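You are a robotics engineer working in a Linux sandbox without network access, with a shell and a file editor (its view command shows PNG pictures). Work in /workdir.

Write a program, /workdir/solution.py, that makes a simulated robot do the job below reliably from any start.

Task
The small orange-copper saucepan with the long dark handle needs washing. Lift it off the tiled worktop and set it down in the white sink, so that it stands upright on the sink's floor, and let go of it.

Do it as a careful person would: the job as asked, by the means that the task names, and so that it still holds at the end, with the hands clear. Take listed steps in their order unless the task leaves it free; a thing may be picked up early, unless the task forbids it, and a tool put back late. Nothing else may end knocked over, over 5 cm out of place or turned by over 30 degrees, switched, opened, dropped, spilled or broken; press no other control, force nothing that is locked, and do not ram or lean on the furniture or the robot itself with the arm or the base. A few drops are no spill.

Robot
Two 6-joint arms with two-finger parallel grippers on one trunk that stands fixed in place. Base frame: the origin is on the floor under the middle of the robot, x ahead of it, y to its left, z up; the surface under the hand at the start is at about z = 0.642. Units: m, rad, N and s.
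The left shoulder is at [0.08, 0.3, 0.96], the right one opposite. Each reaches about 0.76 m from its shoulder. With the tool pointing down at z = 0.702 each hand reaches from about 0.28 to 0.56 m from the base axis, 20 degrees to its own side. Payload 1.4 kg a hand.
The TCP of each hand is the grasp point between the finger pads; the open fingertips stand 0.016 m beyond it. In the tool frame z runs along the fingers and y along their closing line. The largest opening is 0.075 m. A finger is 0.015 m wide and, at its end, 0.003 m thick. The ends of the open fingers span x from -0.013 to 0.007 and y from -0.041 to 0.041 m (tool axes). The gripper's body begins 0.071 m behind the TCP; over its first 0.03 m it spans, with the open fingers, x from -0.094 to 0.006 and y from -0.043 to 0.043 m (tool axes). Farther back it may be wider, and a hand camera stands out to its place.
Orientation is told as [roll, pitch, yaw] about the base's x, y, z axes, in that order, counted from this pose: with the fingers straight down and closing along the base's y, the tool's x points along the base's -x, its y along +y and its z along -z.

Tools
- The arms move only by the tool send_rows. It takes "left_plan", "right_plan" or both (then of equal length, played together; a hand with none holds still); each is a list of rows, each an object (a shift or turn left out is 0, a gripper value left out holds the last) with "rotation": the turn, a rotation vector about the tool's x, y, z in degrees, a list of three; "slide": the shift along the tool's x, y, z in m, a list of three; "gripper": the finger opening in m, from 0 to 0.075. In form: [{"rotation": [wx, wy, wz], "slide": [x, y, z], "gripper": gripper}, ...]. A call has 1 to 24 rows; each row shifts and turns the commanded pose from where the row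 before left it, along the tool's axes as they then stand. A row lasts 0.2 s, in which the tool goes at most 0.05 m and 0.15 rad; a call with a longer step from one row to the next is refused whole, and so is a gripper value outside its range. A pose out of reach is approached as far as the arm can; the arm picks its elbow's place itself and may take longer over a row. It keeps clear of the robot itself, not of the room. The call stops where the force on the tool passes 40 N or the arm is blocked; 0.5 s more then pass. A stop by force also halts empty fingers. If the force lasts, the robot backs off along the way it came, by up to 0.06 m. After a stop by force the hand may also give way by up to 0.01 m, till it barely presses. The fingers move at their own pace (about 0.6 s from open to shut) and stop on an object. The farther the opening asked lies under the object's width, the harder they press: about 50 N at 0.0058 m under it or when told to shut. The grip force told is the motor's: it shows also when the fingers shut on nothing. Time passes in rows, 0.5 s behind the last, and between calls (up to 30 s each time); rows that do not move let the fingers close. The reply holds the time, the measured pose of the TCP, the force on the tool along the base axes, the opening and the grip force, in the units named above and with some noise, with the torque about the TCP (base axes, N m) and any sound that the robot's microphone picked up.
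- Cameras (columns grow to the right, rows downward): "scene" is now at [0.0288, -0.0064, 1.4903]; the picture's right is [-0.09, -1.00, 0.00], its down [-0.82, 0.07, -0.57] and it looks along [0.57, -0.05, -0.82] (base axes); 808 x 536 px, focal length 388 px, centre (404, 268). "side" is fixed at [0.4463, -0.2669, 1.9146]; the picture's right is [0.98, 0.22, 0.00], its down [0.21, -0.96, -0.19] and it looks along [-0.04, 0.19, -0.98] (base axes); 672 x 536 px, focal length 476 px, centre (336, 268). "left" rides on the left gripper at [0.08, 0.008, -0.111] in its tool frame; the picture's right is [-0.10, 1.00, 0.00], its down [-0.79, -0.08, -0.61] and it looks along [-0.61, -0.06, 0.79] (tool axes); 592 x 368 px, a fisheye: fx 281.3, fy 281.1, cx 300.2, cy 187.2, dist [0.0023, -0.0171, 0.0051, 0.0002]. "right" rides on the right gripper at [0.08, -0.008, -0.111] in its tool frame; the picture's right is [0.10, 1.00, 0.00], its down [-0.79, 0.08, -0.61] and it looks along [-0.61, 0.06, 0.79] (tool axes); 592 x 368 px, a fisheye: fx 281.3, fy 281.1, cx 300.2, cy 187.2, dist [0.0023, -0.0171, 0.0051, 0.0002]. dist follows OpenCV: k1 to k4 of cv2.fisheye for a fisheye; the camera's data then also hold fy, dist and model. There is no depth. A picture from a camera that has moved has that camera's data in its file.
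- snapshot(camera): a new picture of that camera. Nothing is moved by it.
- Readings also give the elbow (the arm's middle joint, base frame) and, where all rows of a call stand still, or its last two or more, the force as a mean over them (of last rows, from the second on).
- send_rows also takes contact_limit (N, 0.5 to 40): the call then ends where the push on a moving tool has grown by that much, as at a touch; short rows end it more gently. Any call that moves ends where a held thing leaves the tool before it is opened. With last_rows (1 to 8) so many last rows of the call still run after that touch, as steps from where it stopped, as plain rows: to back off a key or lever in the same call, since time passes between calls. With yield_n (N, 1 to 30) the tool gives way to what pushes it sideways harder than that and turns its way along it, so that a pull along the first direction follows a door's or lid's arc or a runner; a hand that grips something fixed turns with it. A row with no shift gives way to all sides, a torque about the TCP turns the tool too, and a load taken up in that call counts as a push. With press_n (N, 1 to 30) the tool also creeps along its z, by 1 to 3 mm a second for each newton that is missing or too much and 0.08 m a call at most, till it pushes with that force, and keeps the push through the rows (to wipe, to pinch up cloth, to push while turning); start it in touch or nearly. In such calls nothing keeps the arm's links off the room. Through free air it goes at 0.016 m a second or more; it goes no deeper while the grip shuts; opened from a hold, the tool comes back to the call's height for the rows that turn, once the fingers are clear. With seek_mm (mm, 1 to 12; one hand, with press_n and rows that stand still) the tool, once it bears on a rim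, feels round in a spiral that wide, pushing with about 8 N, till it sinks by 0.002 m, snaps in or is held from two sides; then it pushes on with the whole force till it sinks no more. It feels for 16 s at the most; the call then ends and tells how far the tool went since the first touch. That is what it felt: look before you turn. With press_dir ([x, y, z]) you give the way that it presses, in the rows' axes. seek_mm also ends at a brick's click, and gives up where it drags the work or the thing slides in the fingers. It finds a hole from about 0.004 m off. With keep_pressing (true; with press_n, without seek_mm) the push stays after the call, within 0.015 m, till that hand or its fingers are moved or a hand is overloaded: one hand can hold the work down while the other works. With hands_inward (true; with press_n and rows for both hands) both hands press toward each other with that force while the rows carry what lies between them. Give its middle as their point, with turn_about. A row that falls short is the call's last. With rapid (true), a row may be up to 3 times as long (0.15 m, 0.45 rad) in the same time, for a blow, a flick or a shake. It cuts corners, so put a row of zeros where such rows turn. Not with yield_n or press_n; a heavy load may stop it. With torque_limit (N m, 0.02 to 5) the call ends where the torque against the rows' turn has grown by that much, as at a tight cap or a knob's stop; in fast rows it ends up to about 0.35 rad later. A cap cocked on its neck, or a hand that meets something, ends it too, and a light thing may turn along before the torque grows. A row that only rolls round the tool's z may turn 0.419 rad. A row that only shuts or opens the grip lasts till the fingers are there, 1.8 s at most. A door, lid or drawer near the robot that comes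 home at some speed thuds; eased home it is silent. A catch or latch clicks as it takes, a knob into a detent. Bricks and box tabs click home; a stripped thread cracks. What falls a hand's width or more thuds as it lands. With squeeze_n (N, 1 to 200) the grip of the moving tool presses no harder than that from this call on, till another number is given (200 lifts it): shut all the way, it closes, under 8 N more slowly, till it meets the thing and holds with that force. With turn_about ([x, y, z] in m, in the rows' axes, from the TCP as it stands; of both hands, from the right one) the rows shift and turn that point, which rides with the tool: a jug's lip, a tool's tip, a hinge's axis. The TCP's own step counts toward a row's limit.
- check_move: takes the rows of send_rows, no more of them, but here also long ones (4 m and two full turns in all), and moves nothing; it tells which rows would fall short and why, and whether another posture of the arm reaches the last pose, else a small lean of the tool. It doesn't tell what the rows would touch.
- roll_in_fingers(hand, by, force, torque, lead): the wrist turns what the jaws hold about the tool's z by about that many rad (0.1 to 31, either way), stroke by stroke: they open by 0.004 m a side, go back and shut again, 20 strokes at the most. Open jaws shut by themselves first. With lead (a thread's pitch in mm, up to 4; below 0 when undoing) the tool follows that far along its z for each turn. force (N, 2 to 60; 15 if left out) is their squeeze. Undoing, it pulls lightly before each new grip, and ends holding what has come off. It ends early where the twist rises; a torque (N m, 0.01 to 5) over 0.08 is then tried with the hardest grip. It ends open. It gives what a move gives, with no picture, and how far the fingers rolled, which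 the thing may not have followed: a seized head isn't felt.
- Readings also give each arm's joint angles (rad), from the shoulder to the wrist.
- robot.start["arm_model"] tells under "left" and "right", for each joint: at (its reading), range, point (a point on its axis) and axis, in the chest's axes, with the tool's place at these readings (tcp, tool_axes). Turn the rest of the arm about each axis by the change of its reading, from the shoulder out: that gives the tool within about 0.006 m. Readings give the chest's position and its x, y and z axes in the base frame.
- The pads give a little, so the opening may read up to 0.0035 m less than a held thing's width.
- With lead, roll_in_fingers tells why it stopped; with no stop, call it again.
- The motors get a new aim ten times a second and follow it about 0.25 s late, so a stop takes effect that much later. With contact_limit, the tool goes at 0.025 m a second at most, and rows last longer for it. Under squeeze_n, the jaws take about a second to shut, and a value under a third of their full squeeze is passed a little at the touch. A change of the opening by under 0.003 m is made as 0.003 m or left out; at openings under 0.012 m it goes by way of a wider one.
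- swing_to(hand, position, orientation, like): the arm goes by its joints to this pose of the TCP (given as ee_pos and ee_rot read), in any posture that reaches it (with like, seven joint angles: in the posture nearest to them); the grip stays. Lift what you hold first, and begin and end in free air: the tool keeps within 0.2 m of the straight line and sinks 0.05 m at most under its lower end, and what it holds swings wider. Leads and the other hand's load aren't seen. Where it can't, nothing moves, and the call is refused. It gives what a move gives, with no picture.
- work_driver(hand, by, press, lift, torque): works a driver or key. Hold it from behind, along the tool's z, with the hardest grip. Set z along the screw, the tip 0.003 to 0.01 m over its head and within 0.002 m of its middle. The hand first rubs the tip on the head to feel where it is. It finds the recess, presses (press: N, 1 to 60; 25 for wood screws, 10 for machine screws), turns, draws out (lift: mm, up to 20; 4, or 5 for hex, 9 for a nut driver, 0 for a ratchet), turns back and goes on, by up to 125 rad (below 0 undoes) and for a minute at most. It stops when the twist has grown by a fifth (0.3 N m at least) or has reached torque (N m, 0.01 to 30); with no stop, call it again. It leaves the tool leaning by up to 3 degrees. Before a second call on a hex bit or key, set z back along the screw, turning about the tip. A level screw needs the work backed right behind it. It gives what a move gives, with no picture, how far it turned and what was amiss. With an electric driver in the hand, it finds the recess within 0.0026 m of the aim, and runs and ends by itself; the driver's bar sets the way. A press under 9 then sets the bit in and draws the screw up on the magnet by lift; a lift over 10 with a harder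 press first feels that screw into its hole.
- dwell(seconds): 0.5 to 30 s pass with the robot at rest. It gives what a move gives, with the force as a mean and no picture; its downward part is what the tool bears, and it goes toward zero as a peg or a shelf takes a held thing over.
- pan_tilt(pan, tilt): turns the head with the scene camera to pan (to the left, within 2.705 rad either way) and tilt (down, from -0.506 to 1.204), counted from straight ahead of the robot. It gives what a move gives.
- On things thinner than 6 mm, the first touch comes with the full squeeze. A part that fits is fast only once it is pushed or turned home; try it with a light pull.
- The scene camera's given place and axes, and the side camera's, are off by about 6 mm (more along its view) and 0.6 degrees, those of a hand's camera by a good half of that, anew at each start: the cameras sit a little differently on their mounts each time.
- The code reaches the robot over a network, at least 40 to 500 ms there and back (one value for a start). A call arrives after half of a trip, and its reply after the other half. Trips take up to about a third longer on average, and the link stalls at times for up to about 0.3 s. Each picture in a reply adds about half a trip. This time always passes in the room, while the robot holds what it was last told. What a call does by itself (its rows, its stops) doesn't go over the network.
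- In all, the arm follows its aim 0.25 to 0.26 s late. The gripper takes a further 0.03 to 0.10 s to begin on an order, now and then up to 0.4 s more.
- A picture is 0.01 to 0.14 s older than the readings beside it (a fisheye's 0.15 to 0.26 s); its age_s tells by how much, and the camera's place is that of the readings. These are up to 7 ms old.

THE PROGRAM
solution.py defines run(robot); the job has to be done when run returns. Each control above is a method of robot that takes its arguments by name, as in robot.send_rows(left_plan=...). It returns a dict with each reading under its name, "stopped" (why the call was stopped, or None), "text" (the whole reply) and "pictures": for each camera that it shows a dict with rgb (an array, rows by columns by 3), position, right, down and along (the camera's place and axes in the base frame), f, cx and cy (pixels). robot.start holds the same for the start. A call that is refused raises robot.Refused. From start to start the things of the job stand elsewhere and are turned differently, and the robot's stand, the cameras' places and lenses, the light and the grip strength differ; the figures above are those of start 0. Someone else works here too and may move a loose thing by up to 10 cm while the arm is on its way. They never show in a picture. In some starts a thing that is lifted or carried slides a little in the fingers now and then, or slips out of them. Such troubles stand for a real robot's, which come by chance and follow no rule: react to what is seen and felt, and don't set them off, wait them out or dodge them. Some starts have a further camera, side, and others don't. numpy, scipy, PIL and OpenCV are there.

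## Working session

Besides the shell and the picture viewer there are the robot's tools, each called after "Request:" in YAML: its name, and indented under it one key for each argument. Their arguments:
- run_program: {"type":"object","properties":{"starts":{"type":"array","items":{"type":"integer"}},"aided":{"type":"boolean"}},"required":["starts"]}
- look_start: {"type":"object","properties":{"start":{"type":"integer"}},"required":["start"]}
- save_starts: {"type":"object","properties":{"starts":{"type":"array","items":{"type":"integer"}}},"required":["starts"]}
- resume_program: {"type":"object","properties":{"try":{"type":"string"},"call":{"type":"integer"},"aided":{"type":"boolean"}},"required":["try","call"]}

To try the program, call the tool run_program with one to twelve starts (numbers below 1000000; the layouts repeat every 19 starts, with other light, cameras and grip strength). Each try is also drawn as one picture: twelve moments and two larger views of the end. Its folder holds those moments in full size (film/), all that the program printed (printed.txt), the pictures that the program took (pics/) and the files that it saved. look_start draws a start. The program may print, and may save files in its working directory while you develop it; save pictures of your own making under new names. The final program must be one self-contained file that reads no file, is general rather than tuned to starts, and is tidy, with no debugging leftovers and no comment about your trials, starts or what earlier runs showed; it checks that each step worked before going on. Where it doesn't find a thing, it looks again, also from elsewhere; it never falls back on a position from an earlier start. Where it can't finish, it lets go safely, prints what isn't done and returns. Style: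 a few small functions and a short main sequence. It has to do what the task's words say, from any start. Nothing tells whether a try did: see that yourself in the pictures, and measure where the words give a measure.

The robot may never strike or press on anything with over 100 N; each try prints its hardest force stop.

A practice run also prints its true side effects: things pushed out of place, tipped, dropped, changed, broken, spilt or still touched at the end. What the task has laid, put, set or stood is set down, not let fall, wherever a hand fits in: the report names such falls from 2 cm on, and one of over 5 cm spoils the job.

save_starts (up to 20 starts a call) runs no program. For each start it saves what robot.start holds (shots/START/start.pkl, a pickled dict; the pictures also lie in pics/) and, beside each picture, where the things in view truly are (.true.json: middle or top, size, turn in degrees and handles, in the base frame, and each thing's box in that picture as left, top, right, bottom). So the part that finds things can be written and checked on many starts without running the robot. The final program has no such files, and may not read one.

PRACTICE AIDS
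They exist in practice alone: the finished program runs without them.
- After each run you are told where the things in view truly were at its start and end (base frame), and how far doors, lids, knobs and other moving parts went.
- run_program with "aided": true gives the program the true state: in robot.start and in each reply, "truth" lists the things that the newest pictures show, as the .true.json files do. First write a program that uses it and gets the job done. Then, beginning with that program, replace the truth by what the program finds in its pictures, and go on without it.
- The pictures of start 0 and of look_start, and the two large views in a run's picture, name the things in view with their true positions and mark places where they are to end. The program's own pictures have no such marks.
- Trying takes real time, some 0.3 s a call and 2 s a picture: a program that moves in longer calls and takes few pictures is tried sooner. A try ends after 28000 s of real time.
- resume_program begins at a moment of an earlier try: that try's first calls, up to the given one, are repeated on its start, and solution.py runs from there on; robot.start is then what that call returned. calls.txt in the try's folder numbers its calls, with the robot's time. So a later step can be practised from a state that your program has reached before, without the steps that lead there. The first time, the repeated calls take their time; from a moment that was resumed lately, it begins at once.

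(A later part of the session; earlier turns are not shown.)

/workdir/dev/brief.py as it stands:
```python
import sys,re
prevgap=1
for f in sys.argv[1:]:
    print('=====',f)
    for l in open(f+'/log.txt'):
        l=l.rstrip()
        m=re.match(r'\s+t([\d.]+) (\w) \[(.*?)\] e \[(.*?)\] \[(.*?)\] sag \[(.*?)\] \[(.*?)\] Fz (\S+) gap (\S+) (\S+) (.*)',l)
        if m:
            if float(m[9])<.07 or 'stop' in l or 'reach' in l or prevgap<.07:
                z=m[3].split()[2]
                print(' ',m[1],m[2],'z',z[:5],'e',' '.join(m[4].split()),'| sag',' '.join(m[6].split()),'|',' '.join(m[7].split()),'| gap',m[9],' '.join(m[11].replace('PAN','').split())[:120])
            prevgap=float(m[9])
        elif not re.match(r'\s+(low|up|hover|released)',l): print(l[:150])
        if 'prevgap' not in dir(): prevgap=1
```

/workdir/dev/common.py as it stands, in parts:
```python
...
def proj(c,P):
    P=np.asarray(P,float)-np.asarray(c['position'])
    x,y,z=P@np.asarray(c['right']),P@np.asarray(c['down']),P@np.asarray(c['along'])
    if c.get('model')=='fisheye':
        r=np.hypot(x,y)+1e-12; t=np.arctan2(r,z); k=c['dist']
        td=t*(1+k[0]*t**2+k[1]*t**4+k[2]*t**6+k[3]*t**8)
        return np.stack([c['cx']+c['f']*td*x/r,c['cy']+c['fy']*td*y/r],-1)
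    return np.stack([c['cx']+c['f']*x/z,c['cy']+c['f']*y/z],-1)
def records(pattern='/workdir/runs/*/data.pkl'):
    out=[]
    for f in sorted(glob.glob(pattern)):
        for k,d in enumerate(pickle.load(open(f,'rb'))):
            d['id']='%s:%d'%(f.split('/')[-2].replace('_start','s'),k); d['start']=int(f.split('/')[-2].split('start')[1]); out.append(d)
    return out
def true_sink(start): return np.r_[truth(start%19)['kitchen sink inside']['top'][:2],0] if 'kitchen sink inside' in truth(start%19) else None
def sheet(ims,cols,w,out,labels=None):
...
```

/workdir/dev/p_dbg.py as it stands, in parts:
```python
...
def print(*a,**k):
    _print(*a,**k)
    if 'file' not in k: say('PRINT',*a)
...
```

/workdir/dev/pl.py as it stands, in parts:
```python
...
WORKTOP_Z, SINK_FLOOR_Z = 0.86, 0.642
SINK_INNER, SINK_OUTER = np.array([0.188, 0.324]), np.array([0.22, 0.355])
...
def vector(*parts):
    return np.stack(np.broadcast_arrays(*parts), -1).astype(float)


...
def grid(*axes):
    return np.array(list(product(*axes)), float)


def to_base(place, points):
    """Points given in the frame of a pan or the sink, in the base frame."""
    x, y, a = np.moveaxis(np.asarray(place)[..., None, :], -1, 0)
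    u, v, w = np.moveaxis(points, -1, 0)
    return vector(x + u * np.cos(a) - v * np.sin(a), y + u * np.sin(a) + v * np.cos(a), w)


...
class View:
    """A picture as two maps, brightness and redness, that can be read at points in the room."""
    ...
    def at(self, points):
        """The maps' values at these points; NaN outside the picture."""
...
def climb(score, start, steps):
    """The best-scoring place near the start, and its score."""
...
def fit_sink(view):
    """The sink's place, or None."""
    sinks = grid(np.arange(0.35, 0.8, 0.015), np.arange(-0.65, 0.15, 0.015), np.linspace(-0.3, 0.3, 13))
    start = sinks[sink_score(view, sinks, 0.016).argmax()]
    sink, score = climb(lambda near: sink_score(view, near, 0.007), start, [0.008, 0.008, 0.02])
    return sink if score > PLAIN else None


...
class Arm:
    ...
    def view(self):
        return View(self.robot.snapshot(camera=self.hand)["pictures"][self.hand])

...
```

Request:
run_program:
  starts: [3,22,43,45,54,52]
  aided: true

```text
start 3: the program ran to its end; ended at 168 s after 80 calls; force stops 0; side effects: none; picture: runs/010_start3/film.png
truly, at the start (base frame, m): small copper saucepan middle [0.338, 0.217, 0.915], turned -92.0 degrees; kitchen sink inside top [0.518, -0.3, 0.642], turned -90.0 degrees; toaster browning dial middle [0.542, 0.42, 0.898], turned to 100.0 degrees (shut 0.0, open 250.0); toaster cancel button middle [0.545, 0.48, 0.898], slid to -0.0 (shut 0.0, open 0.002); odds and ends drawer middle [0.473, 0.389, 0.68], slid to 0.0 (shut 0.0, open 0.328); toaster lever middle [0.651, 0.45, 0.986], slid to -0.0 (shut 0.0, open 0.076); toaster middle [0.682, 0.45, 0.955], turned -90.0 degrees; toaster cord middle [0.866, 0.326, 0.879];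 second tap spout middle [0.717, -0.3, 1.142], turned to 0.0 degrees (shut 0.0, open 60.0); second hot tap middle [0.795, -0.21, 0.976], turned to 0.0 degrees (shut 0.0, open 85.0); second cold tap middle [0.795, -0.39, 0.976], turned to 0.0 degrees (shut 0.0, open 85.0)
truly, at the end (base frame, m): small copper saucepan middle [0.59, -0.274, 0.697], turned -85.0 degrees; kitchen sink inside top [0.518, -0.3, 0.642], turned -90.0 degrees; toaster cancel button middle [0.545, 0.48, 0.898], slid to -0.0 (shut 0.0, open 0.002); toaster browning dial middle [0.542, 0.42, 0.898], turned to 100.0 degrees (shut 0.0, open 250.0)
truly, parts that move: toaster browning dial turns from 0 (shut) to 250 (open) degrees: 100 at the start, 100 to 100 on the way, 100 at the end; toaster cancel button slides from 0 (shut) to 2 (open) mm: -0 at the start, -0 to -0 on the way, -0 at the end; odds and ends drawer slides from 0 (shut) to 328 (open) mm: 0 at the start, 0 to 0 on the way, 0 at the end; toaster lever slides from 0 (shut) to 76 (open) mm: -0 at the start, -0 to -0 on the way, -0 at the end; second tap spout turns from 0 (shut) to 60 (open) degrees: 0 at the start, 0 to 0 on the way, 0 at the end; second hot tap turns from 0 (shut) to 85 (open) degrees: 0 at the start, 0 to 0 on the way, 0 at the end; second cold tap turns from 0 (shut) to 85 (open) degrees: 0 at the start, 0 to 0 on the way, 0 at the end; kettle switch turns from 0 (shut) to 14 (open) degrees: 0 at the start, 0 to 0 on the way, 0 at the end
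Starting afresh: the pan slipped out.
The saucepan stands upright in the sink.

start 22: the program ran to its end; ended at 116 s after 60 calls; force stops 0; side effects: none; picture: runs/010_start22/film.png
truly, at the start (base frame, m): small copper saucepan middle [0.338, 0.217, 0.915], turned -92.0 degrees; kitchen sink inside top [0.518, -0.3, 0.642], turned -90.0 degrees; toaster browning dial middle [0.543, 0.42, 0.898], turned to 100.0 degrees (shut 0.0, open 250.0); toaster cancel button middle [0.546, 0.48, 0.898], slid to -0.0 (shut 0.0, open 0.002); odds and ends drawer middle [0.473, 0.389, 0.68], slid to 0.0 (shut 0.0, open 0.328); toaster lever middle [0.652, 0.45, 0.986], slid to -0.0 (shut 0.0, open 0.076); toaster middle [0.683, 0.45, 0.955], turned -90.0 degrees; toaster cord middle [0.867, 0.326, 0.879]; second tap spout middle [0.717, -0.3, 1.142], turned to 0.0 degrees (shut 0.0, open 60.0); second hot tap middle [0.795, -0.21, 0.976], turned to 0.0 degrees (shut 0.0, open 85.0); second cold tap middle [0.795, -0.39, 0.976], turned to 0.0 degrees (shut 0.0, open 85.0)
truly, at the end (base frame, m): small copper saucepan middle [0.565, -0.269, 0.697], turned -87.0 degrees; kitchen sink inside top [0.518, -0.3, 0.642], turned -90.0 degrees; toaster browning dial middle [0.543, 0.42, 0.898], turned to 100.0 degrees (shut 0.0, open 250.0)
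truly, parts that move: toaster browning dial turns from 0 (shut) to 250 (open) degrees: 100 at the start, 100 to 100 on the way, 100 at the end; toaster cancel button slides from 0 (shut) to 2 (open) mm: -0 at the start, -0 to -0 on the way, -0 at the end; odds and ends drawer slides from 0 (shut) to 328 (open) mm: 0 at the start, 0 to 0 on the way, 0 at the end; toaster lever slides from 0 (shut) to 76 (open) mm: -0 at the start, -0 to -0 on the way, -0 at the end; second tap spout turns from 0 (shut) to 60 (open) degrees: 0 at the start, 0 to 0 on the way, 0 at the end; second hot tap turns from 0 (shut) to 85 (open) degrees: 0 at the start, 0 to 0 on the way, 0 at the end; second cold tap turns from 0 (shut) to 85 (open) degrees: 0 at the start, 0 to 0 on the way, 0 at the end; kettle switch turns from 0 (shut) to 14 (open) degrees: 0 at the start, 0 to 0 on the way, 0 at the end
The saucepan stands upright in the sink.

start 43: the program ran to its end; ended at 154 s after 82 calls; force stops 0; side effects: none; picture: runs/010_start43/film.png
truly, at the start (base frame, m): small copper saucepan middle [0.422, 0.324, 0.915], turned 63.0 degrees; kitchen sink inside top [0.568, -0.25, 0.642], turned -90.0 degrees; toaster browning dial middle [0.592, 0.47, 0.898], turned to 100.0 degrees (shut 0.0, open 250.0); toaster cancel button middle [0.595, 0.53, 0.898], slid to -0.0 (shut 0.0, open 0.002); odds and ends drawer middle [0.523, 0.439, 0.68], slid to 0.0 (shut 0.0, open 0.328); toaster lever middle [0.701, 0.5, 0.986], slid to -0.0 (shut 0.0, open 0.076); toaster middle [0.732, 0.5, 0.955], turned -90.0 degrees; toaster cord middle [0.916, 0.376, 0.879]
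truly, at the end (base frame, m): small copper saucepan middle [0.678, -0.214, 0.697], turned -85.0 degrees; kitchen sink inside top [0.568, -0.25, 0.642], turned -90.0 degrees
truly, parts that move: toaster browning dial turns from 0 (shut) to 250 (open) degrees: 100 at the start, 100 to 100 on the way, 100 at the end; toaster cancel button slides from 0 (shut) to 2 (open) mm: -0 at the start, -0 to -0 on the way, -0 at the end; odds and ends drawer slides from 0 (shut) to 328 (open) mm: 0 at the start, 0 to 0 on the way, 0 at the end; toaster lever slides from 0 (shut) to 76 (open) mm: -0 at the start, -0 to -0 on the way, -0 at the end; second tap spout turns from 0 (shut) to 60 (open) degrees: 0 at the start, 0 to 0 on the way, 0 at the end; second hot tap turns from 0 (shut) to 85 (open) degrees: 0 at the start, 0 to 0 on the way, 0 at the end; second cold tap turns from 0 (shut) to 85 (open) degrees: 0 at the start, 0 to 0 on the way, 0 at the end
The saucepan stands upright in the sink.

start 45: the program ran to its end; ended at 78 s after 37 calls; force stops 0; side effects: none; picture: runs/010_start45/film.png
truly, at the start (base frame, m): small copper saucepan middle [0.548, 0.159, 0.915], turned -27.0 degrees; kitchen sink inside top [0.518, -0.35, 0.642], turned -90.0 degrees; toaster browning dial middle [0.542, 0.37, 0.898], turned to 100.0 degrees (shut 0.0, open 250.0); odds and ends drawer middle [0.473, 0.339, 0.68], slid to 0.0 (shut 0.0, open 0.328); toaster lever middle [0.651, 0.4, 0.986], slid to -0.0 (shut 0.0, open 0.076); toaster middle [0.682, 0.4, 0.955], turned -90.0 degrees; second hot tap middle [0.795, -0.26, 0.976], turned to 0.0 degrees (shut 0.0, open 85.0); second tap spout middle [0.717, -0.35, 1.142], turned to 0.0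 degrees (shut 0.0, open 60.0); second cold tap middle [0.795, -0.44, 0.976], turned to 0.0 degrees (shut 0.0, open 85.0); plug middle [0.792, -0.096, 0.885], turned -90.0 degrees
truly, at the end (base frame, m): small copper saucepan middle [0.538, -0.314, 0.697], turned -114.0 degrees; kitchen sink inside top [0.518, -0.35, 0.642], turned -90.0 degrees; toaster cancel button middle [0.545, 0.43, 0.898], slid to -0.0 (shut 0.0, open 0.002); toaster browning dial middle [0.542, 0.37, 0.898], turned to 100.0 degrees (shut 0.0, open 250.0)
truly, parts that move: toaster browning dial turns from 0 (shut) to 250 (open) degrees: 100 at the start, 100 to 100 on the way, 100 at the end; odds and ends drawer slides from 0 (shut) to 328 (open) mm: 0 at the start, 0 to 0 on the way, 0 at the end; toaster lever slides from 0 (shut) to 76 (open) mm: -0 at the start, -0 to -0 on the way, -0 at the end; second hot tap turns from 0 (shut) to 85 (open) degrees: 0 at the start, 0 to 0 on the way, 0 at the end; second tap spout turns from 0 (shut) to 60 (open) degrees: 0 at the start, 0 to 0 on the way, 0 at the end; second cold tap turns from 0 (shut) to 85 (open) degrees: 0 at the start, 0 to 0 on the way, 0 at the end; toaster cancel button slides from 0 (shut) to 2 (open) mm: -0 at the start, -0 to -0 on the way, -0 at the end; sink cupboard left door turns from 0 (shut) to 100 (open) degrees: 0 at the start, 0 to 0 on the way, 0 at the end
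The saucepan stands upright in the sink.

start 54: the program ran to its end; ended at 119 s after 61 calls; force stops 0; side effects: none; picture: runs/010_start54/film.png
truly, at the start (base frame, m): small copper saucepan middle [0.546, 0.284, 0.915], turned -124.0 degrees; kitchen sink inside top [0.518, -0.2, 0.642], turned -90.0 degrees; toaster cancel button middle [0.545, 0.58, 0.898], slid to -0.0 (shut 0.0, open 0.002); toaster browning dial middle [0.542, 0.52, 0.898], turned to 100.0 degrees (shut 0.0, open 250.0); odds and ends drawer middle [0.473, 0.489, 0.68], slid to 0.0 (shut 0.0, open 0.328); toaster lever middle [0.651, 0.55, 0.986], slid to -0.0 (shut 0.0, open 0.076); second cold tap middle [0.795, -0.29, 0.976], turned to 0.0 degrees (shut 0.0, open 85.0); toaster middle [0.682, 0.55, 0.955], turned -90.0 degrees; kettle switch middle [0.573, 0.863, 0.898], turned to 0.0 degrees (shut 0.0, open 14.0); second tap spout middle [0.717, -0.2, 1.142], turned to 0.0 degrees (shut 0.0, open 60.0)
truly, at the end (base frame, m): small copper saucepan middle [0.568, -0.106, 0.697], turned -98.0 degrees; kitchen sink inside top [0.518, -0.2, 0.642], turned -90.0 degrees; toaster browning dial middle [0.542, 0.52, 0.898], turned to 100.0 degrees (shut 0.0, open 250.0); toaster cancel button middle [0.545, 0.58, 0.898], slid to -0.0 (shut 0.0, open 0.002)
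truly, parts that move: toaster cancel button slides from 0 (shut) to 2 (open) mm: -0 at the start, -0 to -0 on the way, -0 at the end; toaster browning dial turns from 0 (shut) to 250 (open) degrees: 100 at the start, 100 to 100 on the way, 100 at the end; odds and ends drawer slides from 0 (shut) to 328 (open) mm: 0 at the start, 0 to 0 on the way, 0 at the end; toaster lever slides from 0 (shut) to 76 (open) mm: -0 at the start, -0 to -0 on the way, -0 at the end; second cold tap turns from 0 (shut) to 85 (open) degrees: 0 at the start, 0 to 0 on the way, 0 at the end; kettle switch turns from 0 (shut) to 14 (open) degrees: 0 at the start, 0 to 0 on the way, 0 at the end; second tap spout turns from 0 (shut) to 60 (open) degrees: 0 at the start, 0 to 0 on the way, 0 at the end; second hot tap turns from 0 (shut) to 85 (open) degrees: 0 at the start, 0 to 0 on the way, 0 at the end
The saucepan stands upright in the sink.

start 52: the simulator could not run this start; take another
```

```bash
cd /workdir; python3 dev/brief.py runs/010_start3 runs/010_start43 runs/010_start54 | cut -c1-150; ls runs/010_start52 2>&1; cat runs/010_start52/log.txt 2>/dev/null | tail -5
```

```text
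===== runs/010_start3
    fit scene [0.342 0.302 0.857] [ 3. -4.] 0.76 around  PAN [0.341 0.302] -92 tilt 0 pitch 0 low 0.860
PLAN [ 0.341  0.301 -1.623] (np.float64(0.038), 'left', 1, array([25., 90.]), array([-0.08,  0.44]), -40, 0.86) sink [ 0.526 -0.305 -0.   ]
    fit left [0.343 0.308 0.841] [ 2. -1.] 0.80 around [0.341 0.301 0.86 ] PAN [0.341 0.302] -92 tilt 0 pitch 0 low 0.860
    fit left [0.342 0.308 0.847] [2. 1.] 0.82 around [0.343 0.308 0.841] PAN [0.341 0.302] -92 tilt 0 pitch 0 low 0.860
    fit left [0.345 0.302 0.847] [4. 3.] 0.79 around [0.342 0.308 0.847] PAN [0.341 0.302] -92 tilt 0 pitch 0 low 0.860
  46.7 l z 0.882 e 1 7 5 | sag -1 -7 -5 | 2 0 -1 | gap 0.0057 [0.343 0.307] -88 tilt 4 pitch 4 low 0.860
  48.1 l z 0.907 e -16 10 -14 | sag 16 -10 14 | 3 -4 -1 | gap 0.0057 [0.35 0.312] -88 tilt 5 pitch 2 low 0.863
  49.8 l z 0.932 e -1 6 -1 | sag 16 -14 16 | 4 -5 -2 | gap 0.0057 [0.381 0.312] -87 tilt 5 pitch 4 low 0.903
  52.6 l z 0.932 e -6 17 -4 | sag 27 -13 20 | 7 -1 -5 | gap 0.0059 [0.427 0.145] -36 tilt 7 pitch -2 low 0.884
  54.2 l z 0.895 e -1 6 6 | sag 28 -16 16 | 7 -1 -5 | gap 0.0059 [0.433 0.138] -34 tilt 10 pitch 1 low 0.862
  55.9 l z 0.887 e -3 5 12 | sag 3 -5 -12 | 0 2 -1 | gap 0.0055 [0.432 0.137] -34 tilt 9 pitch 2 low 0.861
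  56.9 l z 0.887 e -3 5 12 | sag 3 -5 -12 | 0 2 -1 | gap 0.0055 [0.432 0.137] -34 tilt 9 pitch 2 low 0.861
  58.0 l z 0.893 e -3 5 6 | sag 3 -5 -6 | 0 2 -1 | gap 0.0055 [0.432 0.137] -34 tilt 9 pitch 2 low 0.861
  59.0 l z 0.893 e -3 5 6 | sag 3 -5 -6 | 0 2 -1 | gap 0.0055 [0.432 0.137] -34 tilt 9 pitch 2 low 0.861
  60.9 l z 0.893 e 0 3 4 | sag 0 -3 -4 | 0 1 0 | gap 0.075 [0.43 0.132] -34 tilt 0 pitch 0 low 0.860
    fit scene [0.431 0.131 0.859] [3. 0.] 0.70 around  PAN [0.43  0.132] -34 tilt 0 pitch 0 low 0.860
PLAN [ 0.43   0.13  -0.602] (np.float64(0.043), 'right', 1, array([35., 90.]), array([0.06, 0.12]), -90, 0.642) sink [ 0.526 -0.305 -0.   ]
    fit right [0.424 0.154 0.87 ] [ 3. -6.] 0.72 around [0.43 0.13 0.86] PAN [0.43  0.132] -34 tilt 0 pitch 0 low 0.860
    fit right [0.428 0.156 0.867] [ 4. -6.] 0.73 around [0.424 0.154 0.87 ] PAN [0.43  0.132] -34 tilt 0 pitch 0 low 0.860
    fit right [0.42  0.141 0.868] [ 1. -1.] 0.66 around [0.428 0.156 0.867] PAN [0.43  0.132] -34 tilt 0 pitch 0 low 0.860
  95.8 r z 0.905 e 1 2 -5 | sag -1 -2 5 | 1 -1 -2 | gap 0.0067 [0.424 0.125] -41 tilt 1 pitch 0 low 0.860
  97.1 r z 0.925 e -1 5 -24 | sag 1 -5 24 | 2 -2 -2 | gap 0.0065 [0.418 0.121] -39 tilt 0 pitch 0 low 0.860
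  98.7 r z 0.945 e -13 -9 -18 | sag 13 4 42 | 4 -7 -3 | gap 0.0065 [0.401 0.102] -38 tilt 2 pitch 0 low 0.884
  100.0 r z 0.945 e -5 -5 -8 | sag 15 8 51 | 4 -9 -2 | gap 0.0063 [0.407 0.105] -37 tilt 4 pitch 2 low 0.894
  101.0 r z 0.945 e 1 -1 1 | sag 13 7 51 | 3 -9 -2 | gap 0.0209 [0.413 0.11 ] -37 tilt 13 pitch -13 low 0.871
PRINT Starting afresh: the pan slipped out.
  102.9 r z 0.945 e 18 8 49 | sag -4 -2 2 | 0 0 -1 | gap 0.075 [0.413 0.105] -35 tilt 1 pitch 1 low 0.860
    fit scene [0.416 0.105 0.857] [-4. -4.] 0.69 around  PAN [0.413 0.105] -35 tilt 1 pitch 1 low 0.860
PLAN [ 0.414  0.105 -0.628] (np.float64(0.043), 'right', 1, array([35., 90.]), array([0.06, 0.12]), -90, 0.642) sink [ 0.526 -0.305 -0.   ]
    fit right [0.401 0.12  0.875] [-1. -3.] 0.73 around [0.414 0.105 0.86 ] PAN [0.413 0.105] -35 tilt 1 pitch 1 low 0.860
    fit right [0.404 0.124 0.874] [ 1. -3.] 0.72 around [0.401 0.12  0.875] PAN [0.413 0.105] -35 tilt 1 pitch 1 low 0.860
    fit right [0.412 0.121 0.868] [ 2. -4.] 0.69 around [0.404 0.124 0.874] PAN [0.413 0.105] -35 tilt 1 pitch 1 low 0.860
  136.0 r z 0.907 e 2 1 6 | sag -2 -1 -6 | 0 1 -1 | gap 0.0063 [0.412 0.105] -35 tilt 1 pitch 1 low 0.860
  137.2 r z 0.932 e 3 7 -18 | sag -3 -7 18 | 1 0 -1 | gap 0.0061 [0.411 0.104] -35 tilt 1 pitch 0 low 0.861
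  138.8 r z 0.958 e -15 -16 -32 | sag 11 9 50 | 2 -8 -2 | gap 0.0061 [0.389 0.075] -34 tilt 9 pitch -1 low 0.866
  140.3 r z 0.958 e -10 -5 0 | sag 16 9 51 | 3 -9 -2 | gap 0.0051 [0.394 0.085] -32 tilt 2 pitch 1 low 0.900
  145.4 r z 0.74 e -6 -4 20 | sag 21 -3 31 | 2 -7 0 | gap 0.004 [ 0.575 -0.192] -83 tilt 11 pitch 4 low 0.702
  147.2 r z 0.703 e -4 -3 1 | sag 27 -1 30 | 2 -6 0 | gap 0.004 [ 0.576 -0.19 ] -84 tilt 9 pitch 3 low 0.647
  148.9 r z 0.695 e -6 1 1 | sag 6 -1 -1 | 1 -2 0 | gap 0.0036 [ 0.577 -0.187] -82 tilt 7 pitch 4 low 0.643
  149.9 r z 0.695 e -6 1 0 | sag 6 -1 0 | 1 -2 0 | gap 0.0036 [ 0.577 -0.187] -82 tilt 7 pitch 4 low 0.643
  150.9 r z 0.686 e -6 0 7 | sag 6 0 -7 | 1 -2 0 | gap 0.0036 [ 0.577 -0.187] -82 tilt 7 pitch 4 low 0.643
  152.0 r z 0.686 e -6 1 8 | sag 6 -1 -8 | 1 -2 0 | gap 0.0036 [ 0.577 -0.187] -82 tilt 7 pitch 4 low 0.643
  154.1 r z 0.686 e 3 0 7 | sag -3 0 -7 | 0 0 0 | gap 0.0747 [ 0.583 -0.189] -85 tilt 0 pitch 0 low 0.641
    fit scene [ 0.586 -0.192  0.639] [-1. -3.] 0.67 around  PAN [ 0.583 -0.189] -85 tilt 0 pitch 0 low 0.641
PRINT The saucepan stands upright in the sink.
===== runs/010_start43
    fit scene [0.387 0.254 0.859] [ 4. -4.] 0.76 around  PAN [0.383 0.248] 63 tilt 0 pitch 0 low 0.860
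PLAN [0.386 0.254 1.1  ] (np.float64(0.021), 'left', 1, array([  25., -120.]), array([-0.14,  0.42]), 160, 0.86) sink [ 0.598 -0.249 -0.   ]
    fit left [0.386 0.245 0.854] [-2.  0.] 0.71 around [0.386 0.254 0.86 ] PAN [0.383 0.248] 63 tilt 0 pitch 0 low 0.860
    fit left [0.385 0.242 0.852] [-2.  1.] 0.72 around [0.386 0.245 0.854] PAN [0.383 0.248] 63 tilt 0 pitch 0 low 0.860
    fit left [0.383 0.247 0.86 ] [-2.  4.] 0.69 around [0.385 0.242 0.852] PAN [0.383 0.248] 63 tilt 0 pitch 0 low 0.860
  41.3 l z 0.895 e 3 0 2 | sag -3 0 -2 | 1 1 -1 | gap 0.006 [0.386 0.244] 67 tilt 2 pitch -3 low 0.862
  42.8 l z 0.919 e -6 1 -17 | sag 6 -1 17 | -2 -1 0 | gap 0.0056 [0.416 0.249] 68 tilt 5 pitch -6 low 0.864
  44.2 l z 0.942 e 1 2 -3 | sag 4 -3 19 | -1 -2 0 | gap 0.0056 [0.461 0.255] 69 tilt 4 pitch -5 low 0.900
  48.2 l z 0.942 e -11 7 -4 | sag 14 -3 23 | 4 -3 -3 | gap 0.0056 [0.45 0.174] 165 tilt 3 pitch -1 low 0.894
  49.4 l z 0.905 e -8 5 0 | sag 20 -6 24 | 5 -3 -3 | gap 0.0056 [0.453 0.174] 166 tilt 5 pitch -5 low 0.864
  50.6 l z 0.897 e -11 5 3 | sag 11 -5 -3 | 2 -1 -1 | gap 0.0056 [0.45 0.174] 165 tilt 4 pitch -4 low 0.861
  51.4 l z 0.897 e -11 5 3 | sag 11 -5 -3 | 2 -1 -1 | gap 0.0056 [0.45 0.174] 165 tilt 4 pitch -4 low 0.861
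  52.2 l z 0.889 e -11 4 10 | sag 11 -4 -10 | 1 -1 -2 | gap 0.0056 [0.45 0.174] 165 tilt 4 pitch -4 low 0.861
  53.0 l z 0.889 e -11 4 10 | sag 11 -4 -10 | 1 -1 -1 | gap 0.0056 [0.45 0.174] 165 tilt 4 pitch -4 low 0.861
  55.5 l z 0.889 e -13 5 11 | sag 13 -5 -11 | 2 -1 -2 | gap 0.075 [0.453 0.175] 165 tilt 0 pitch 0 low 0.860
    fit scene [0.462 0.182 0.855] [ 0. -4.] 0.75 around  PAN [0.453 0.175] 165 tilt 0 pitch 0 low 0.860
PLAN [0.458 0.181 2.906] (np.float64(0.029), 'left', 1, array([ 25., 130.]), array([-0.14,  0.42]), -80, 0.86) sink [ 0.598 -0.249 -0.   ]
    fit left [0.457 0.173 0.856] [-1.  0.] 0.73 around [0.458 0.181 0.86 ] PAN [0.453 0.175] 165 tilt 0 pitch 0 low 0.860
    fit left [0.454 0.169 0.854] [-2.  1.] 0.73 around [0.457 0.173 0.856] PAN [0.453 0.175] 165 tilt 0 pitch 0 low 0.860
    fit left [0.457 0.171 0.856] [-1. -1.] 0.67 around [0.454 0.169 0.854] PAN [0.453 0.175] 165 tilt 0 pitch 0 low 0.860
  82.5 l z 0.887 e 5 2 7 | sag -5 -2 -7 | 1 0 -1 | gap 0.0055 [0.46 0.17] 169 tilt 1 pitch 1 low 0.861
  83.5 l z 0.913 e 2 4 -12 | sag -2 -4 12 | 1 -1 -2 | gap 0.0055 [0.459 0.177] 169 tilt 2 pitch 2 low 0.867
  84.8 l z 0.939 e 3 4 -6 | sag -4 -7 18 | 1 -2 -2 | gap 0.0055 [0.461 0.183] 170 tilt 3 pitch 3 low 0.898
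  89.2 l z 0.939 e -14 8 -7 | sag 22 -9 24 | 6 -2 -5 | gap 0.003 [0.446 0.175] -85 tilt 4 pitch -4 low 0.876
  90.5 l z 0.902 e -7 6 5 | sag 26 -13 21 | 8 -2 -5 | gap 0.003 [0.451 0.174] -84 tilt 1 pitch 0 low 0.860
  91.9 l z 0.894 e -8 5 12 | sag 8 -5 -12 | 1 0 -2 | gap 0.003 [0.451 0.173] -85 tilt 1 pitch 0 low 0.860
  92.7 l z 0.894 e -7 5 12 | sag 7 -5 -12 | 1 0 -1 | gap 0.003 [0.451 0.173] -85 tilt 1 pitch 0 low 0.860
  93.5 l z 0.9 e -8 5 6 | sag 8 -5 -6 | 1 0 -1 | gap 0.003 [0.451 0.173] -85 tilt 1 pitch 0 low 0.860
  94.3 l z 0.9 e -8 5 6 | sag 8 -5 -6 | 1 0 -1 | gap 0.003 [0.451 0.173] -85 tilt 1 pitch 0 low 0.860
  96.7 l z 0.9 e -8 6 6 | sag 8 -6 -6 | 1 0 -2 | gap 0.075 [0.452 0.173] -86 tilt 0 pitch 0 low 0.860
    fit scene [0.458 0.181 0.857] [-1. -4.] 0.76 around  PAN [0.452 0.173] -86 tilt 0 pitch 0 low 0.860
PLAN [ 0.456  0.18  -1.518] (np.float64(0.044), 'right', 1, array([ 45., 140.]), array([0.06, 0.12]), -90, 0.642) sink [ 0.598 -0.249 -0.   ]
    fit right [0.456 0.186 0.871] [ 0. -4.] 0.75 around [0.456 0.18  0.86 ] PAN [0.452 0.173] -86 tilt 0 pitch 0 low 0.860
    fit right [0.46 0.19 0.87] [ 1. -6.] 0.77 around [0.456 0.186 0.871] PAN [0.452 0.173] -86 tilt 0 pitch 0 low 0.860
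    fit right [0.457 0.185 0.869] [ 0. -4.] 0.74 around [0.46 0.19 0.87] PAN [0.452 0.173] -86 tilt 0 pitch 0 low 0.860
  126.3 r z 0.909 e 6 -1 11 | sag -6 1 -11 | -1 1 0 | gap 0.0051 [0.453 0.172] -86 tilt 1 pitch -1 low 0.859
  127.5 r z 0.937 e 2 6 -14 | sag -2 -6 14 | 1 0 1 | gap 0.0049 [0.451 0.17 ] -84 tilt 1 pitch -1 low 0.860
  128.9 r z 0.964 e -6 4 -5 | sag 4 -10 19 | 2 -1 0 | gap 0.0027 [0.45 0.166] -83 tilt 6 pitch -5 low 0.860
  133.7 r z 0.746 e -21 -18 -1 | sag 25 7 20 | 3 -5 -5 | gap 0.0029 [ 0.628 -0.15 ] -92 tilt 11 pitch -11 low 0.642
  135.1 r z 0.709 e 15 -2 24 | sag 7 10 -2 | 0 -3 -4 | gap 0.0029 [ 0.671 -0.136] -89 tilt 8 pitch -7 low 0.643
  136.5 r z 0.701 e 16 0 28 | sag -16 0 -28 | -2 2 1 | gap 0.0029 [ 0.671 -0.134] -88 tilt 5 pitch -5 low 0.642
  137.3 r z 0.701 e 16 0 28 | sag -16 0 -28 | -2 2 1 | gap 0.0029 [ 0.671 -0.134] -88 tilt 5 pitch -5 low 0.642
  138.3 r z 0.724 e 15 -1 8 | sag -15 1 -8 | -2 2 1 | gap 0.0027 [ 0.671 -0.134] -88 tilt 5 pitch -5 low 0.642
  139.1 r z 0.724 e 15 -1 8 | sag -15 1 -8 | -2 2 1 | gap 0.0027 [ 0.67 -0.134] -87 tilt 5 pitch -5 low 0.642
  140.9 r z 0.724 e 6 -2 2 | sag -6 2 -2 | -1 1 0 | gap 0.075 [ 0.671 -0.129] -85 tilt 0 pitch 0 low 0.641
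    fit scene [ 0.683 -0.125  0.637] [ 0. -1.] 0.63 around  PAN [ 0.671 -0.129] -85 tilt 0 pitch 0 low 0.641
PRINT The saucepan stands upright in the sink.
===== runs/010_start54
    fit scene [0.593 0.358 0.859] [-1. -1.] 0.73 around  PAN [0.594 0.355] -124 tilt 0 pitch 0 low 0.860
PLAN [ 0.592  0.358 -2.173] (np.float64(0.025), 'left', -1, array([35., 70.]), array([-0.14,  0.42]), -50, 0.86) sink [ 0.53  -0.194  0.   ]
    fit left [0.604 0.36  0.865] [ 3. -4.] 0.81 around [0.592 0.358 0.86 ] PAN [0.594 0.355] -124 tilt 0 pitch 0 low 0.860
    fit left [0.603 0.361 0.865] [ 3. -5.] 0.81 around [0.604 0.36  0.865] PAN [0.594 0.355] -124 tilt 0 pitch 0 low 0.860
    fit left [0.599 0.356 0.864] [ 3. -4.] 0.73 around [0.603 0.361 0.865] PAN [0.594 0.355] -124 tilt 0 pitch 0 low 0.860
  41.4 l z 0.901 e 1 1 2 | sag -1 -1 -2 | 1 0 0 | gap 0.0062 [0.593 0.361] -118 tilt 0 pitch 0 low 0.861
  42.5 l z 0.925 e -7 -2 -14 | sag 7 2 14 | -2 -1 1 | gap 0.0062 [0.58 0.364] -118 tilt 4 pitch 2 low 0.860
  43.8 l z 0.948 e -11 0 -20 | sag 18 2 34 | -4 -4 4 | gap 0.0062 [0.571 0.375] -117 tilt 6 pitch 3 low 0.873
  44.9 l z 0.948 e -5 3 -12 | sag 20 -1 47 | -6 -5 6 | gap 0.0062 [0.576 0.377] -117 tilt 4 pitch 2 low 0.885
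  45.8 l z 0.948 e 0 1 5 | sag 18 -2 43 | -5 -5 6 | gap 0.0062 [0.58 0.377] -117 tilt 1 pitch 0 low 0.907
  49.1 l z 0.948 e -5 7 17 | sag 12 10 25 | -1 -6 -1 | gap 0.0062 [0.383 0.227] -46 tilt 10 pitch -9 low 0.921
  50.9 l z 0.911 e -6 9 1 | sag 16 4 24 | 1 -5 -2 | gap 0.0062 [0.379 0.229] -43 tilt 4 pitch -4 low 0.867
  52.4 l z 0.903 e -9 3 2 | sag 9 -3 -2 | 1 -1 0 | gap 0.0062 [0.376 0.226] -43 tilt 4 pitch -4 low 0.861
  53.3 l z 0.903 e -9 3 2 | sag 9 -3 -2 | 1 -1 0 | gap 0.0062 [0.377 0.226] -43 tilt 4 pitch -4 low 0.861
  54.2 l z 0.895 e -3 2 9 | sag 3 -2 -9 | 0 0 0 | gap 0.0062 [0.381 0.224] -43 tilt 3 pitch -3 low 0.860
  55.1 l z 0.895 e -3 2 9 | sag 3 -2 -9 | 0 0 0 | gap 0.0062 [0.381 0.224] -43 tilt 3 pitch -3 low 0.860
  56.8 l z 0.895 e 1 -1 3 | sag -1 1 -3 | 0 0 0 | gap 0.075 [0.379 0.226] -43 tilt 0 pitch 0 low 0.860
    fit scene [0.373 0.23  0.866] [ 0. -1.] 0.63 around  PAN [0.379 0.226] -43 tilt 0 pitch 0 low 0.860
PLAN [ 0.376  0.232 -0.759] (0.045, 'right', 1, array([ 45., 140.]), array([0.06, 0.18]), -90, 0.642) sink [ 0.53  -0.194  0.   ]
    fit right [0.387 0.224 0.86 ] [1. 0.] 0.71 around [0.376 0.232 0.86 ] PAN [0.379 0.226] -43 tilt 0 pitch 0 low 0.860
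    fit right [0.386 0.216 0.862] [-1.  1.] 0.73 around [0.387 0.224 0.86 ] PAN [0.379 0.226] -43 tilt 0 pitch 0 low 0.860
    fit right [0.383 0.219 0.862] [0. 1.] 0.66 around [0.386 0.216 0.862] PAN [0.379 0.226] -43 tilt 0 pitch 0 low 0.860
  86.3 r z 0.903 e 3 0 8 | sag -3 0 -8 | 0 1 0 | gap 0.0077 [0.382 0.216] -52 tilt 4 pitch 1 low 0.860
  87.6 r z 0.929 e -6 -1 -16 | sag 6 1 16 | 2 -1 -1 | gap 0.0077 [0.375 0.203] -51 tilt 1 pitch 1 low 0.863
  89.1 r z 0.956 e -12 -15 -36 | sag 18 16 52 | 5 -6 -6 | gap 0.0074 [0.372 0.175] -51 tilt 4 pitch 1 low 0.859
  90.5 r z 0.956 e -6 -10 -8 | sag 20 21 62 | 7 -8 -7 | gap 0.0074 [0.379 0.18 ] -52 tilt 1 pitch -1 low 0.895
  94.8 r z 0.738 e -11 -15 20 | sag 36 15 44 | 5 -9 -4 | gap 0.0074 [ 0.571 -0.03 ] -97 tilt 7 pitch 0 low 0.709
  96.8 r z 0.701 e -4 -6 -6 | sag 42 18 49 | 4 -10 -4 | gap 0.0074 [ 0.578 -0.024] -99 tilt 4 pitch -2 low 0.646
  98.8 r z 0.693 e -9 -4 -2 | sag 9 4 2 | 1 -2 -2 | gap 0.0074 [ 0.576 -0.022] -98 tilt 3 pitch -2 low 0.643
  99.7 r z 0.693 e -9 -4 -3 | sag 9 4 3 | 1 -2 -2 | gap 0.0074 [ 0.576 -0.022] -98 tilt 3 pitch -2 low 0.643
  100.6 r z 0.685 e -9 -4 4 | sag 9 4 -4 | 1 -2 -2 | gap 0.0071 [ 0.576 -0.022] -98 tilt 3 pitch -2 low 0.642
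  101.5 r z 0.685 e -9 -4 5 | sag 9 4 -5 | 1 -2 -2 | gap 0.0071 [ 0.576 -0.022] -98 tilt 3 pitch -2 low 0.642
  103.7 r z 0.685 e -10 -3 5 | sag 10 3 -5 | 1 -2 -2 | gap 0.075 [ 0.58 -0.021] -98 tilt 0 pitch 0 low 0.641 ["right hand out of reach, approached as 
    fit scene [ 0.582 -0.014  0.639] [-1. -1.] 0.66 around  PAN [ 0.58  -0.021] -98 tilt 0 pitch 0 low 0.641
PRINT The saucepan stands upright in the sink.
ls: cannot access 'runs/010_start52': No such file or directory
```

```bash
cd /workdir/dev; cat tscene.py; python3 - <<'E'
from common import *
R=[d for d in records('/workdir/runs/0[01][09]*/data.pkl') if d['tag']=='look']
seen=set(); ims=[];lab=[]
for d in R:
    if d['start'] in seen: continue
    seen.add(d['start'])
    if d['start'] not in (43,41,38,42): continue
    s=true_sink(d['start']); im=d['pic']['rgb'].copy()
    im=cv2.resize(im,None,fx=2,fy=2,interpolation=cv2.INTER_CUBIC)
    P=[[sx*.22,sy*.355,.86] for sx in(1,-1) for sy in(1,-1)]+[[sx*.188,sy*.324,.86] for sx in(1,-1) for sy in(1,-1)]+[[-.22,sy*.355,.62] for sy in(1,-1)]+[[0,0,.642]]
    for p in proj(d['pic'],np.array(P)+s): cv2.circle(im,tuple((p*2+.5).round().astype(int)),2,(255,0,0),-1)
    c=(proj(d['pic'],s+[0,0,.75])*2).astype(int)
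    ims.append(im[c[1]-200:c[1]+220,c[0]-400:c[0]+400]); lab.append(str(d['start']))
sheet(ims,2,800,'/tmp/s.png',lab)
E
```

```text
from tsee import *; import pl
last={}
c0=pl.climb
def c1(*a): last['r']=c0(*a); return last['r']
pl.climb=c1
D=[d for d in records(*sys.argv[1:2]) if d['cam']=='scene']+(starts() if len(sys.argv)<2 else [])
for d in D:
    v=View(d['pic']); S=true_sink(d['start']); s=fit_sink(v); s,sc=last['r']
    T=tp(d); t=time.time()
    top=to_base(S,grid(np.arange(-.24,.3,.012),np.arange(.33,1.0,.012),[WORKTOP_Z])); low=to_base(S,grid(np.arange(-.12,.121,.012),np.arange(-.26,.26,.012),[SINK_FLOOR_Z]))
    P=np.vstack([top,low]); b=fit_body(v,P); p,f=last['r']; t=time.time()-t
    if T is None: print(d['id'],'no truth',b,f); continue
    fit_body(v,P[np.linalg.norm(P-T[:3],axis=1)>.1]); f2=last['r'][1]
    a=fit_handle(v,b) if b is not None else None
    print('%-10s sink'%d['id'],((s-S)*[1000,1000,57.3]).round().astype(int),'%.2f'%sc,'| pan',b is not None and ((b-T[:3])*1000).round().astype(int),np.degrees(p[3:]).round().astype(int),'%.2f/%.2f'%(f,f2),'handle',a is not None and round(np.degrees(wrap(a-T[3]))),'z %.2f'%T[2],'t %.1f'%t)
```

View /tmp/s.png

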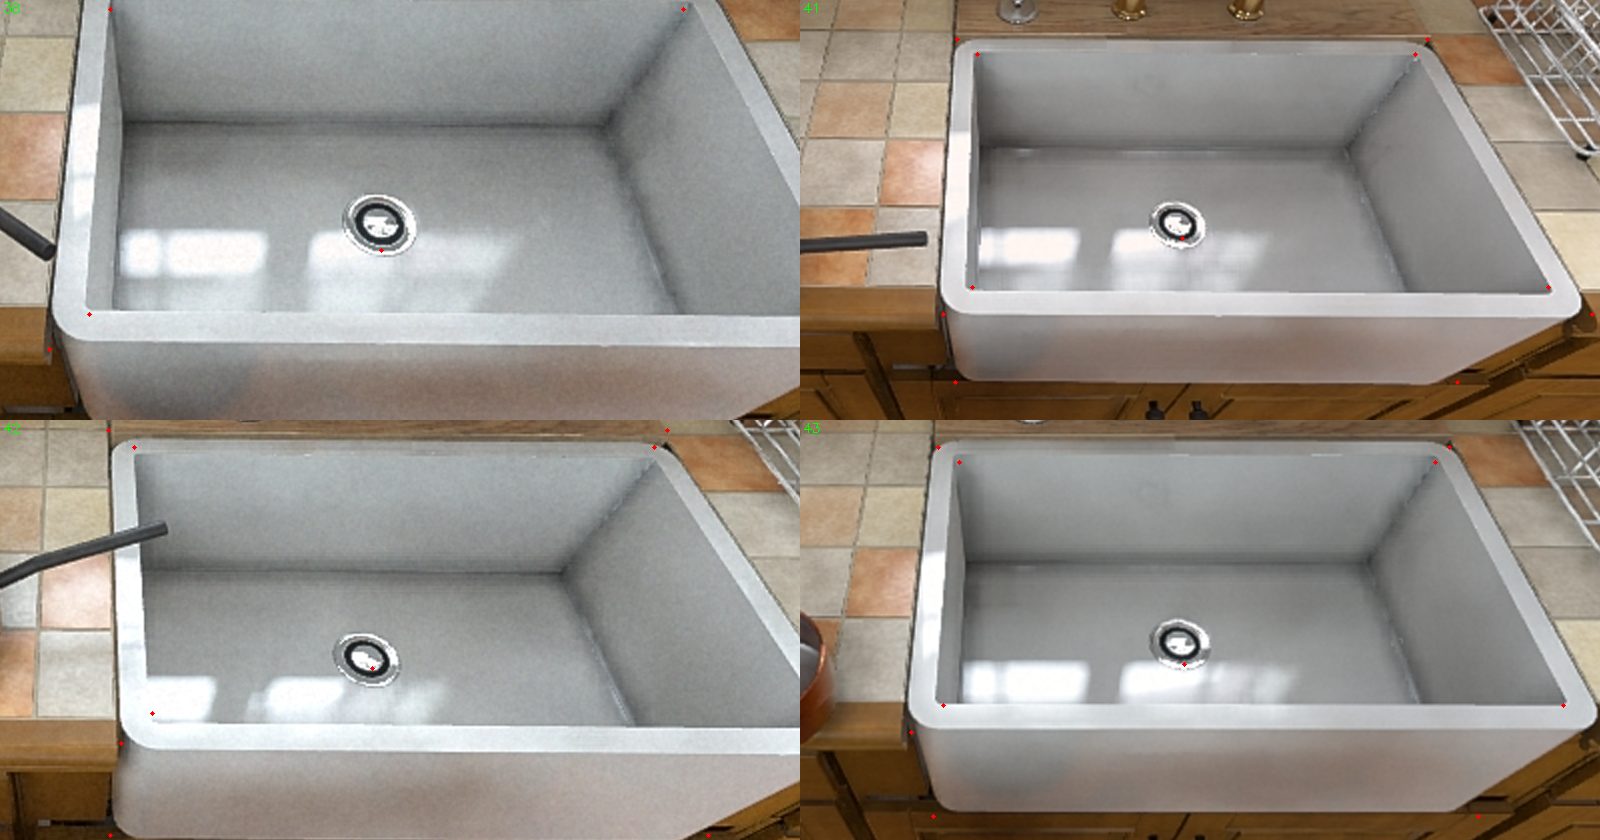

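```bash
cd /workdir/dev; cat > tsink.py <<'E'
from common import *; from pl import *
R=[d for d in records() if d['cam']=='scene' and abs(d['pic']['right'][0])<.05]
seen={}
for d in R: seen[d['start']]=d
D=list(seen.values()); print(len(D),sorted(seen))
def score(view,sinks,gap,AZ=.62,AX=-.22):
    along=np.linspace(-.85,.85,30); outline=np.vstack([vector(along,1),vector(along,-1),vector(1,along)])
    def pts(out): return np.vstack([vector(*(outline*(SINK_OUTER+out)).T,WORKTOP_Z),vector(AX,along*SINK_OUTER[1],AZ-3*out)])
    rim,beside=(view.at(to_base(sinks[:,:3],pts(o))+vector(0,0,sinks[:,3:4] if sinks.shape[1]>3 else 0)) for o in(-gap,gap))
    sides=np.nan_to_num(np.tanh((rim-beside)@[1,-10])).reshape(len(sinks),4,-1).mean(-1)
    return (sides.mean(-1)+sides.min(-1))/2
if __name__=='__main__':
  E={}
  for d in D:
    v=View(d['pic']); S=true_sink(d['start']); s0=fit_sink(v)
    if s0 is None: print(d['id'],'none'); continue
    E.setdefault('old',[]).append(np.r_[s0-S,0,0])
    for AZ in(.61,.62,.63):
        G=np.r_[s0,0]+grid(np.linspace(-.03,.03,13),[-.005,0,.005],[0],np.linspace(-.03,.03,13))
        f=lambda n:score(v,n,.006,AZ)
        s,sc=climb(f,G[f(G).argmax()],[.006,.006,.02,.006]); E.setdefault('free%.2f'%AZ,[]).append(np.r_[s[:3]-S,s[3],sc])
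        G=s0+grid(np.linspace(-.03,.03,13),[-.005,0,.005],[0])
        f=lambda n:score(v,n,.012,AZ)
        s,sc=climb(f,G[f(G).argmax()],[.006,.006,.02]); E.setdefault('fix%.2f'%AZ,[]).append(np.r_[s[:3]-S,0,sc])
  for k,e in E.items():
    e=np.array(e)*[1000,1000,57,1000,100]; print(k,'mean',e.mean(0).round(1),'sd',e.std(0).round(1),'min',e.min(0).round(),'max',e.max(0).round(), 'corr',np.corrcoef(e[:,0],e[:,3])[0,1].round(2))
E
python3 tsink.py 2>&1 | grep -v Warn
```

```text
  c /= stddev[:, None]
  c /= stddev[None, :]
12 [3, 22, 24, 26, 29, 38, 39, 41, 42, 43, 45, 54]
old mean [ 3.2  0.1 -0.   0.   0. ] sd [9.6 4.  0.4 0.  0. ] min [-18.  -7.  -1.   0.   0.] max [18.  6.  1.  0.  0.] corr nan
free0.61 mean [ 2.  -0.7 -0.  -0.2 85.4] sd [5.1 4.  0.2 6.9 1.8] min [-10.  -5.  -0. -14.  80.] max [10.  6.  0.  9. 87.] corr -0.05
fix0.61 mean [ 6.2  0.1 -0.1  0.  85.5] sd [9.1 7.  0.6 0.  2.4] min [-14. -10.  -1.   0.  80.] max [21. 13.  1.  0. 88.] corr nan
free0.62 mean [ 2.1 -0.7  0.  -0.2 85.5] sd [5.2 4.  0.2 6.9 1.7] min [-10.  -5.  -0. -14.  80.] max [11.  6.  0.  9. 87.] corr -0.07
fix0.62 mean [ 4.1 -0.2 -0.1  0.  85.5] sd [7.9 7.2 0.5 0.  2.3] min [-14. -10.  -1.   0.  80.] max [15. 13.  1.  0. 88.] corr nan
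free0.63 mean [ 1.4 -0.5  0.1  0.  85.4] sd [5.2 4.  0.2 6.9 1.8] min [-10.  -5.  -0. -14.  80.] max [11.  8.  1.  9. 87.] corr -0.01
fix0.63 mean [ 3.6 -0.2 -0.1  0.  85.3] sd [7.5 7.3 0.3 0.  2.6] min [-14. -10.  -1.   0.  79.] max [15. 13.  0.  0. 88.] corr nan
```

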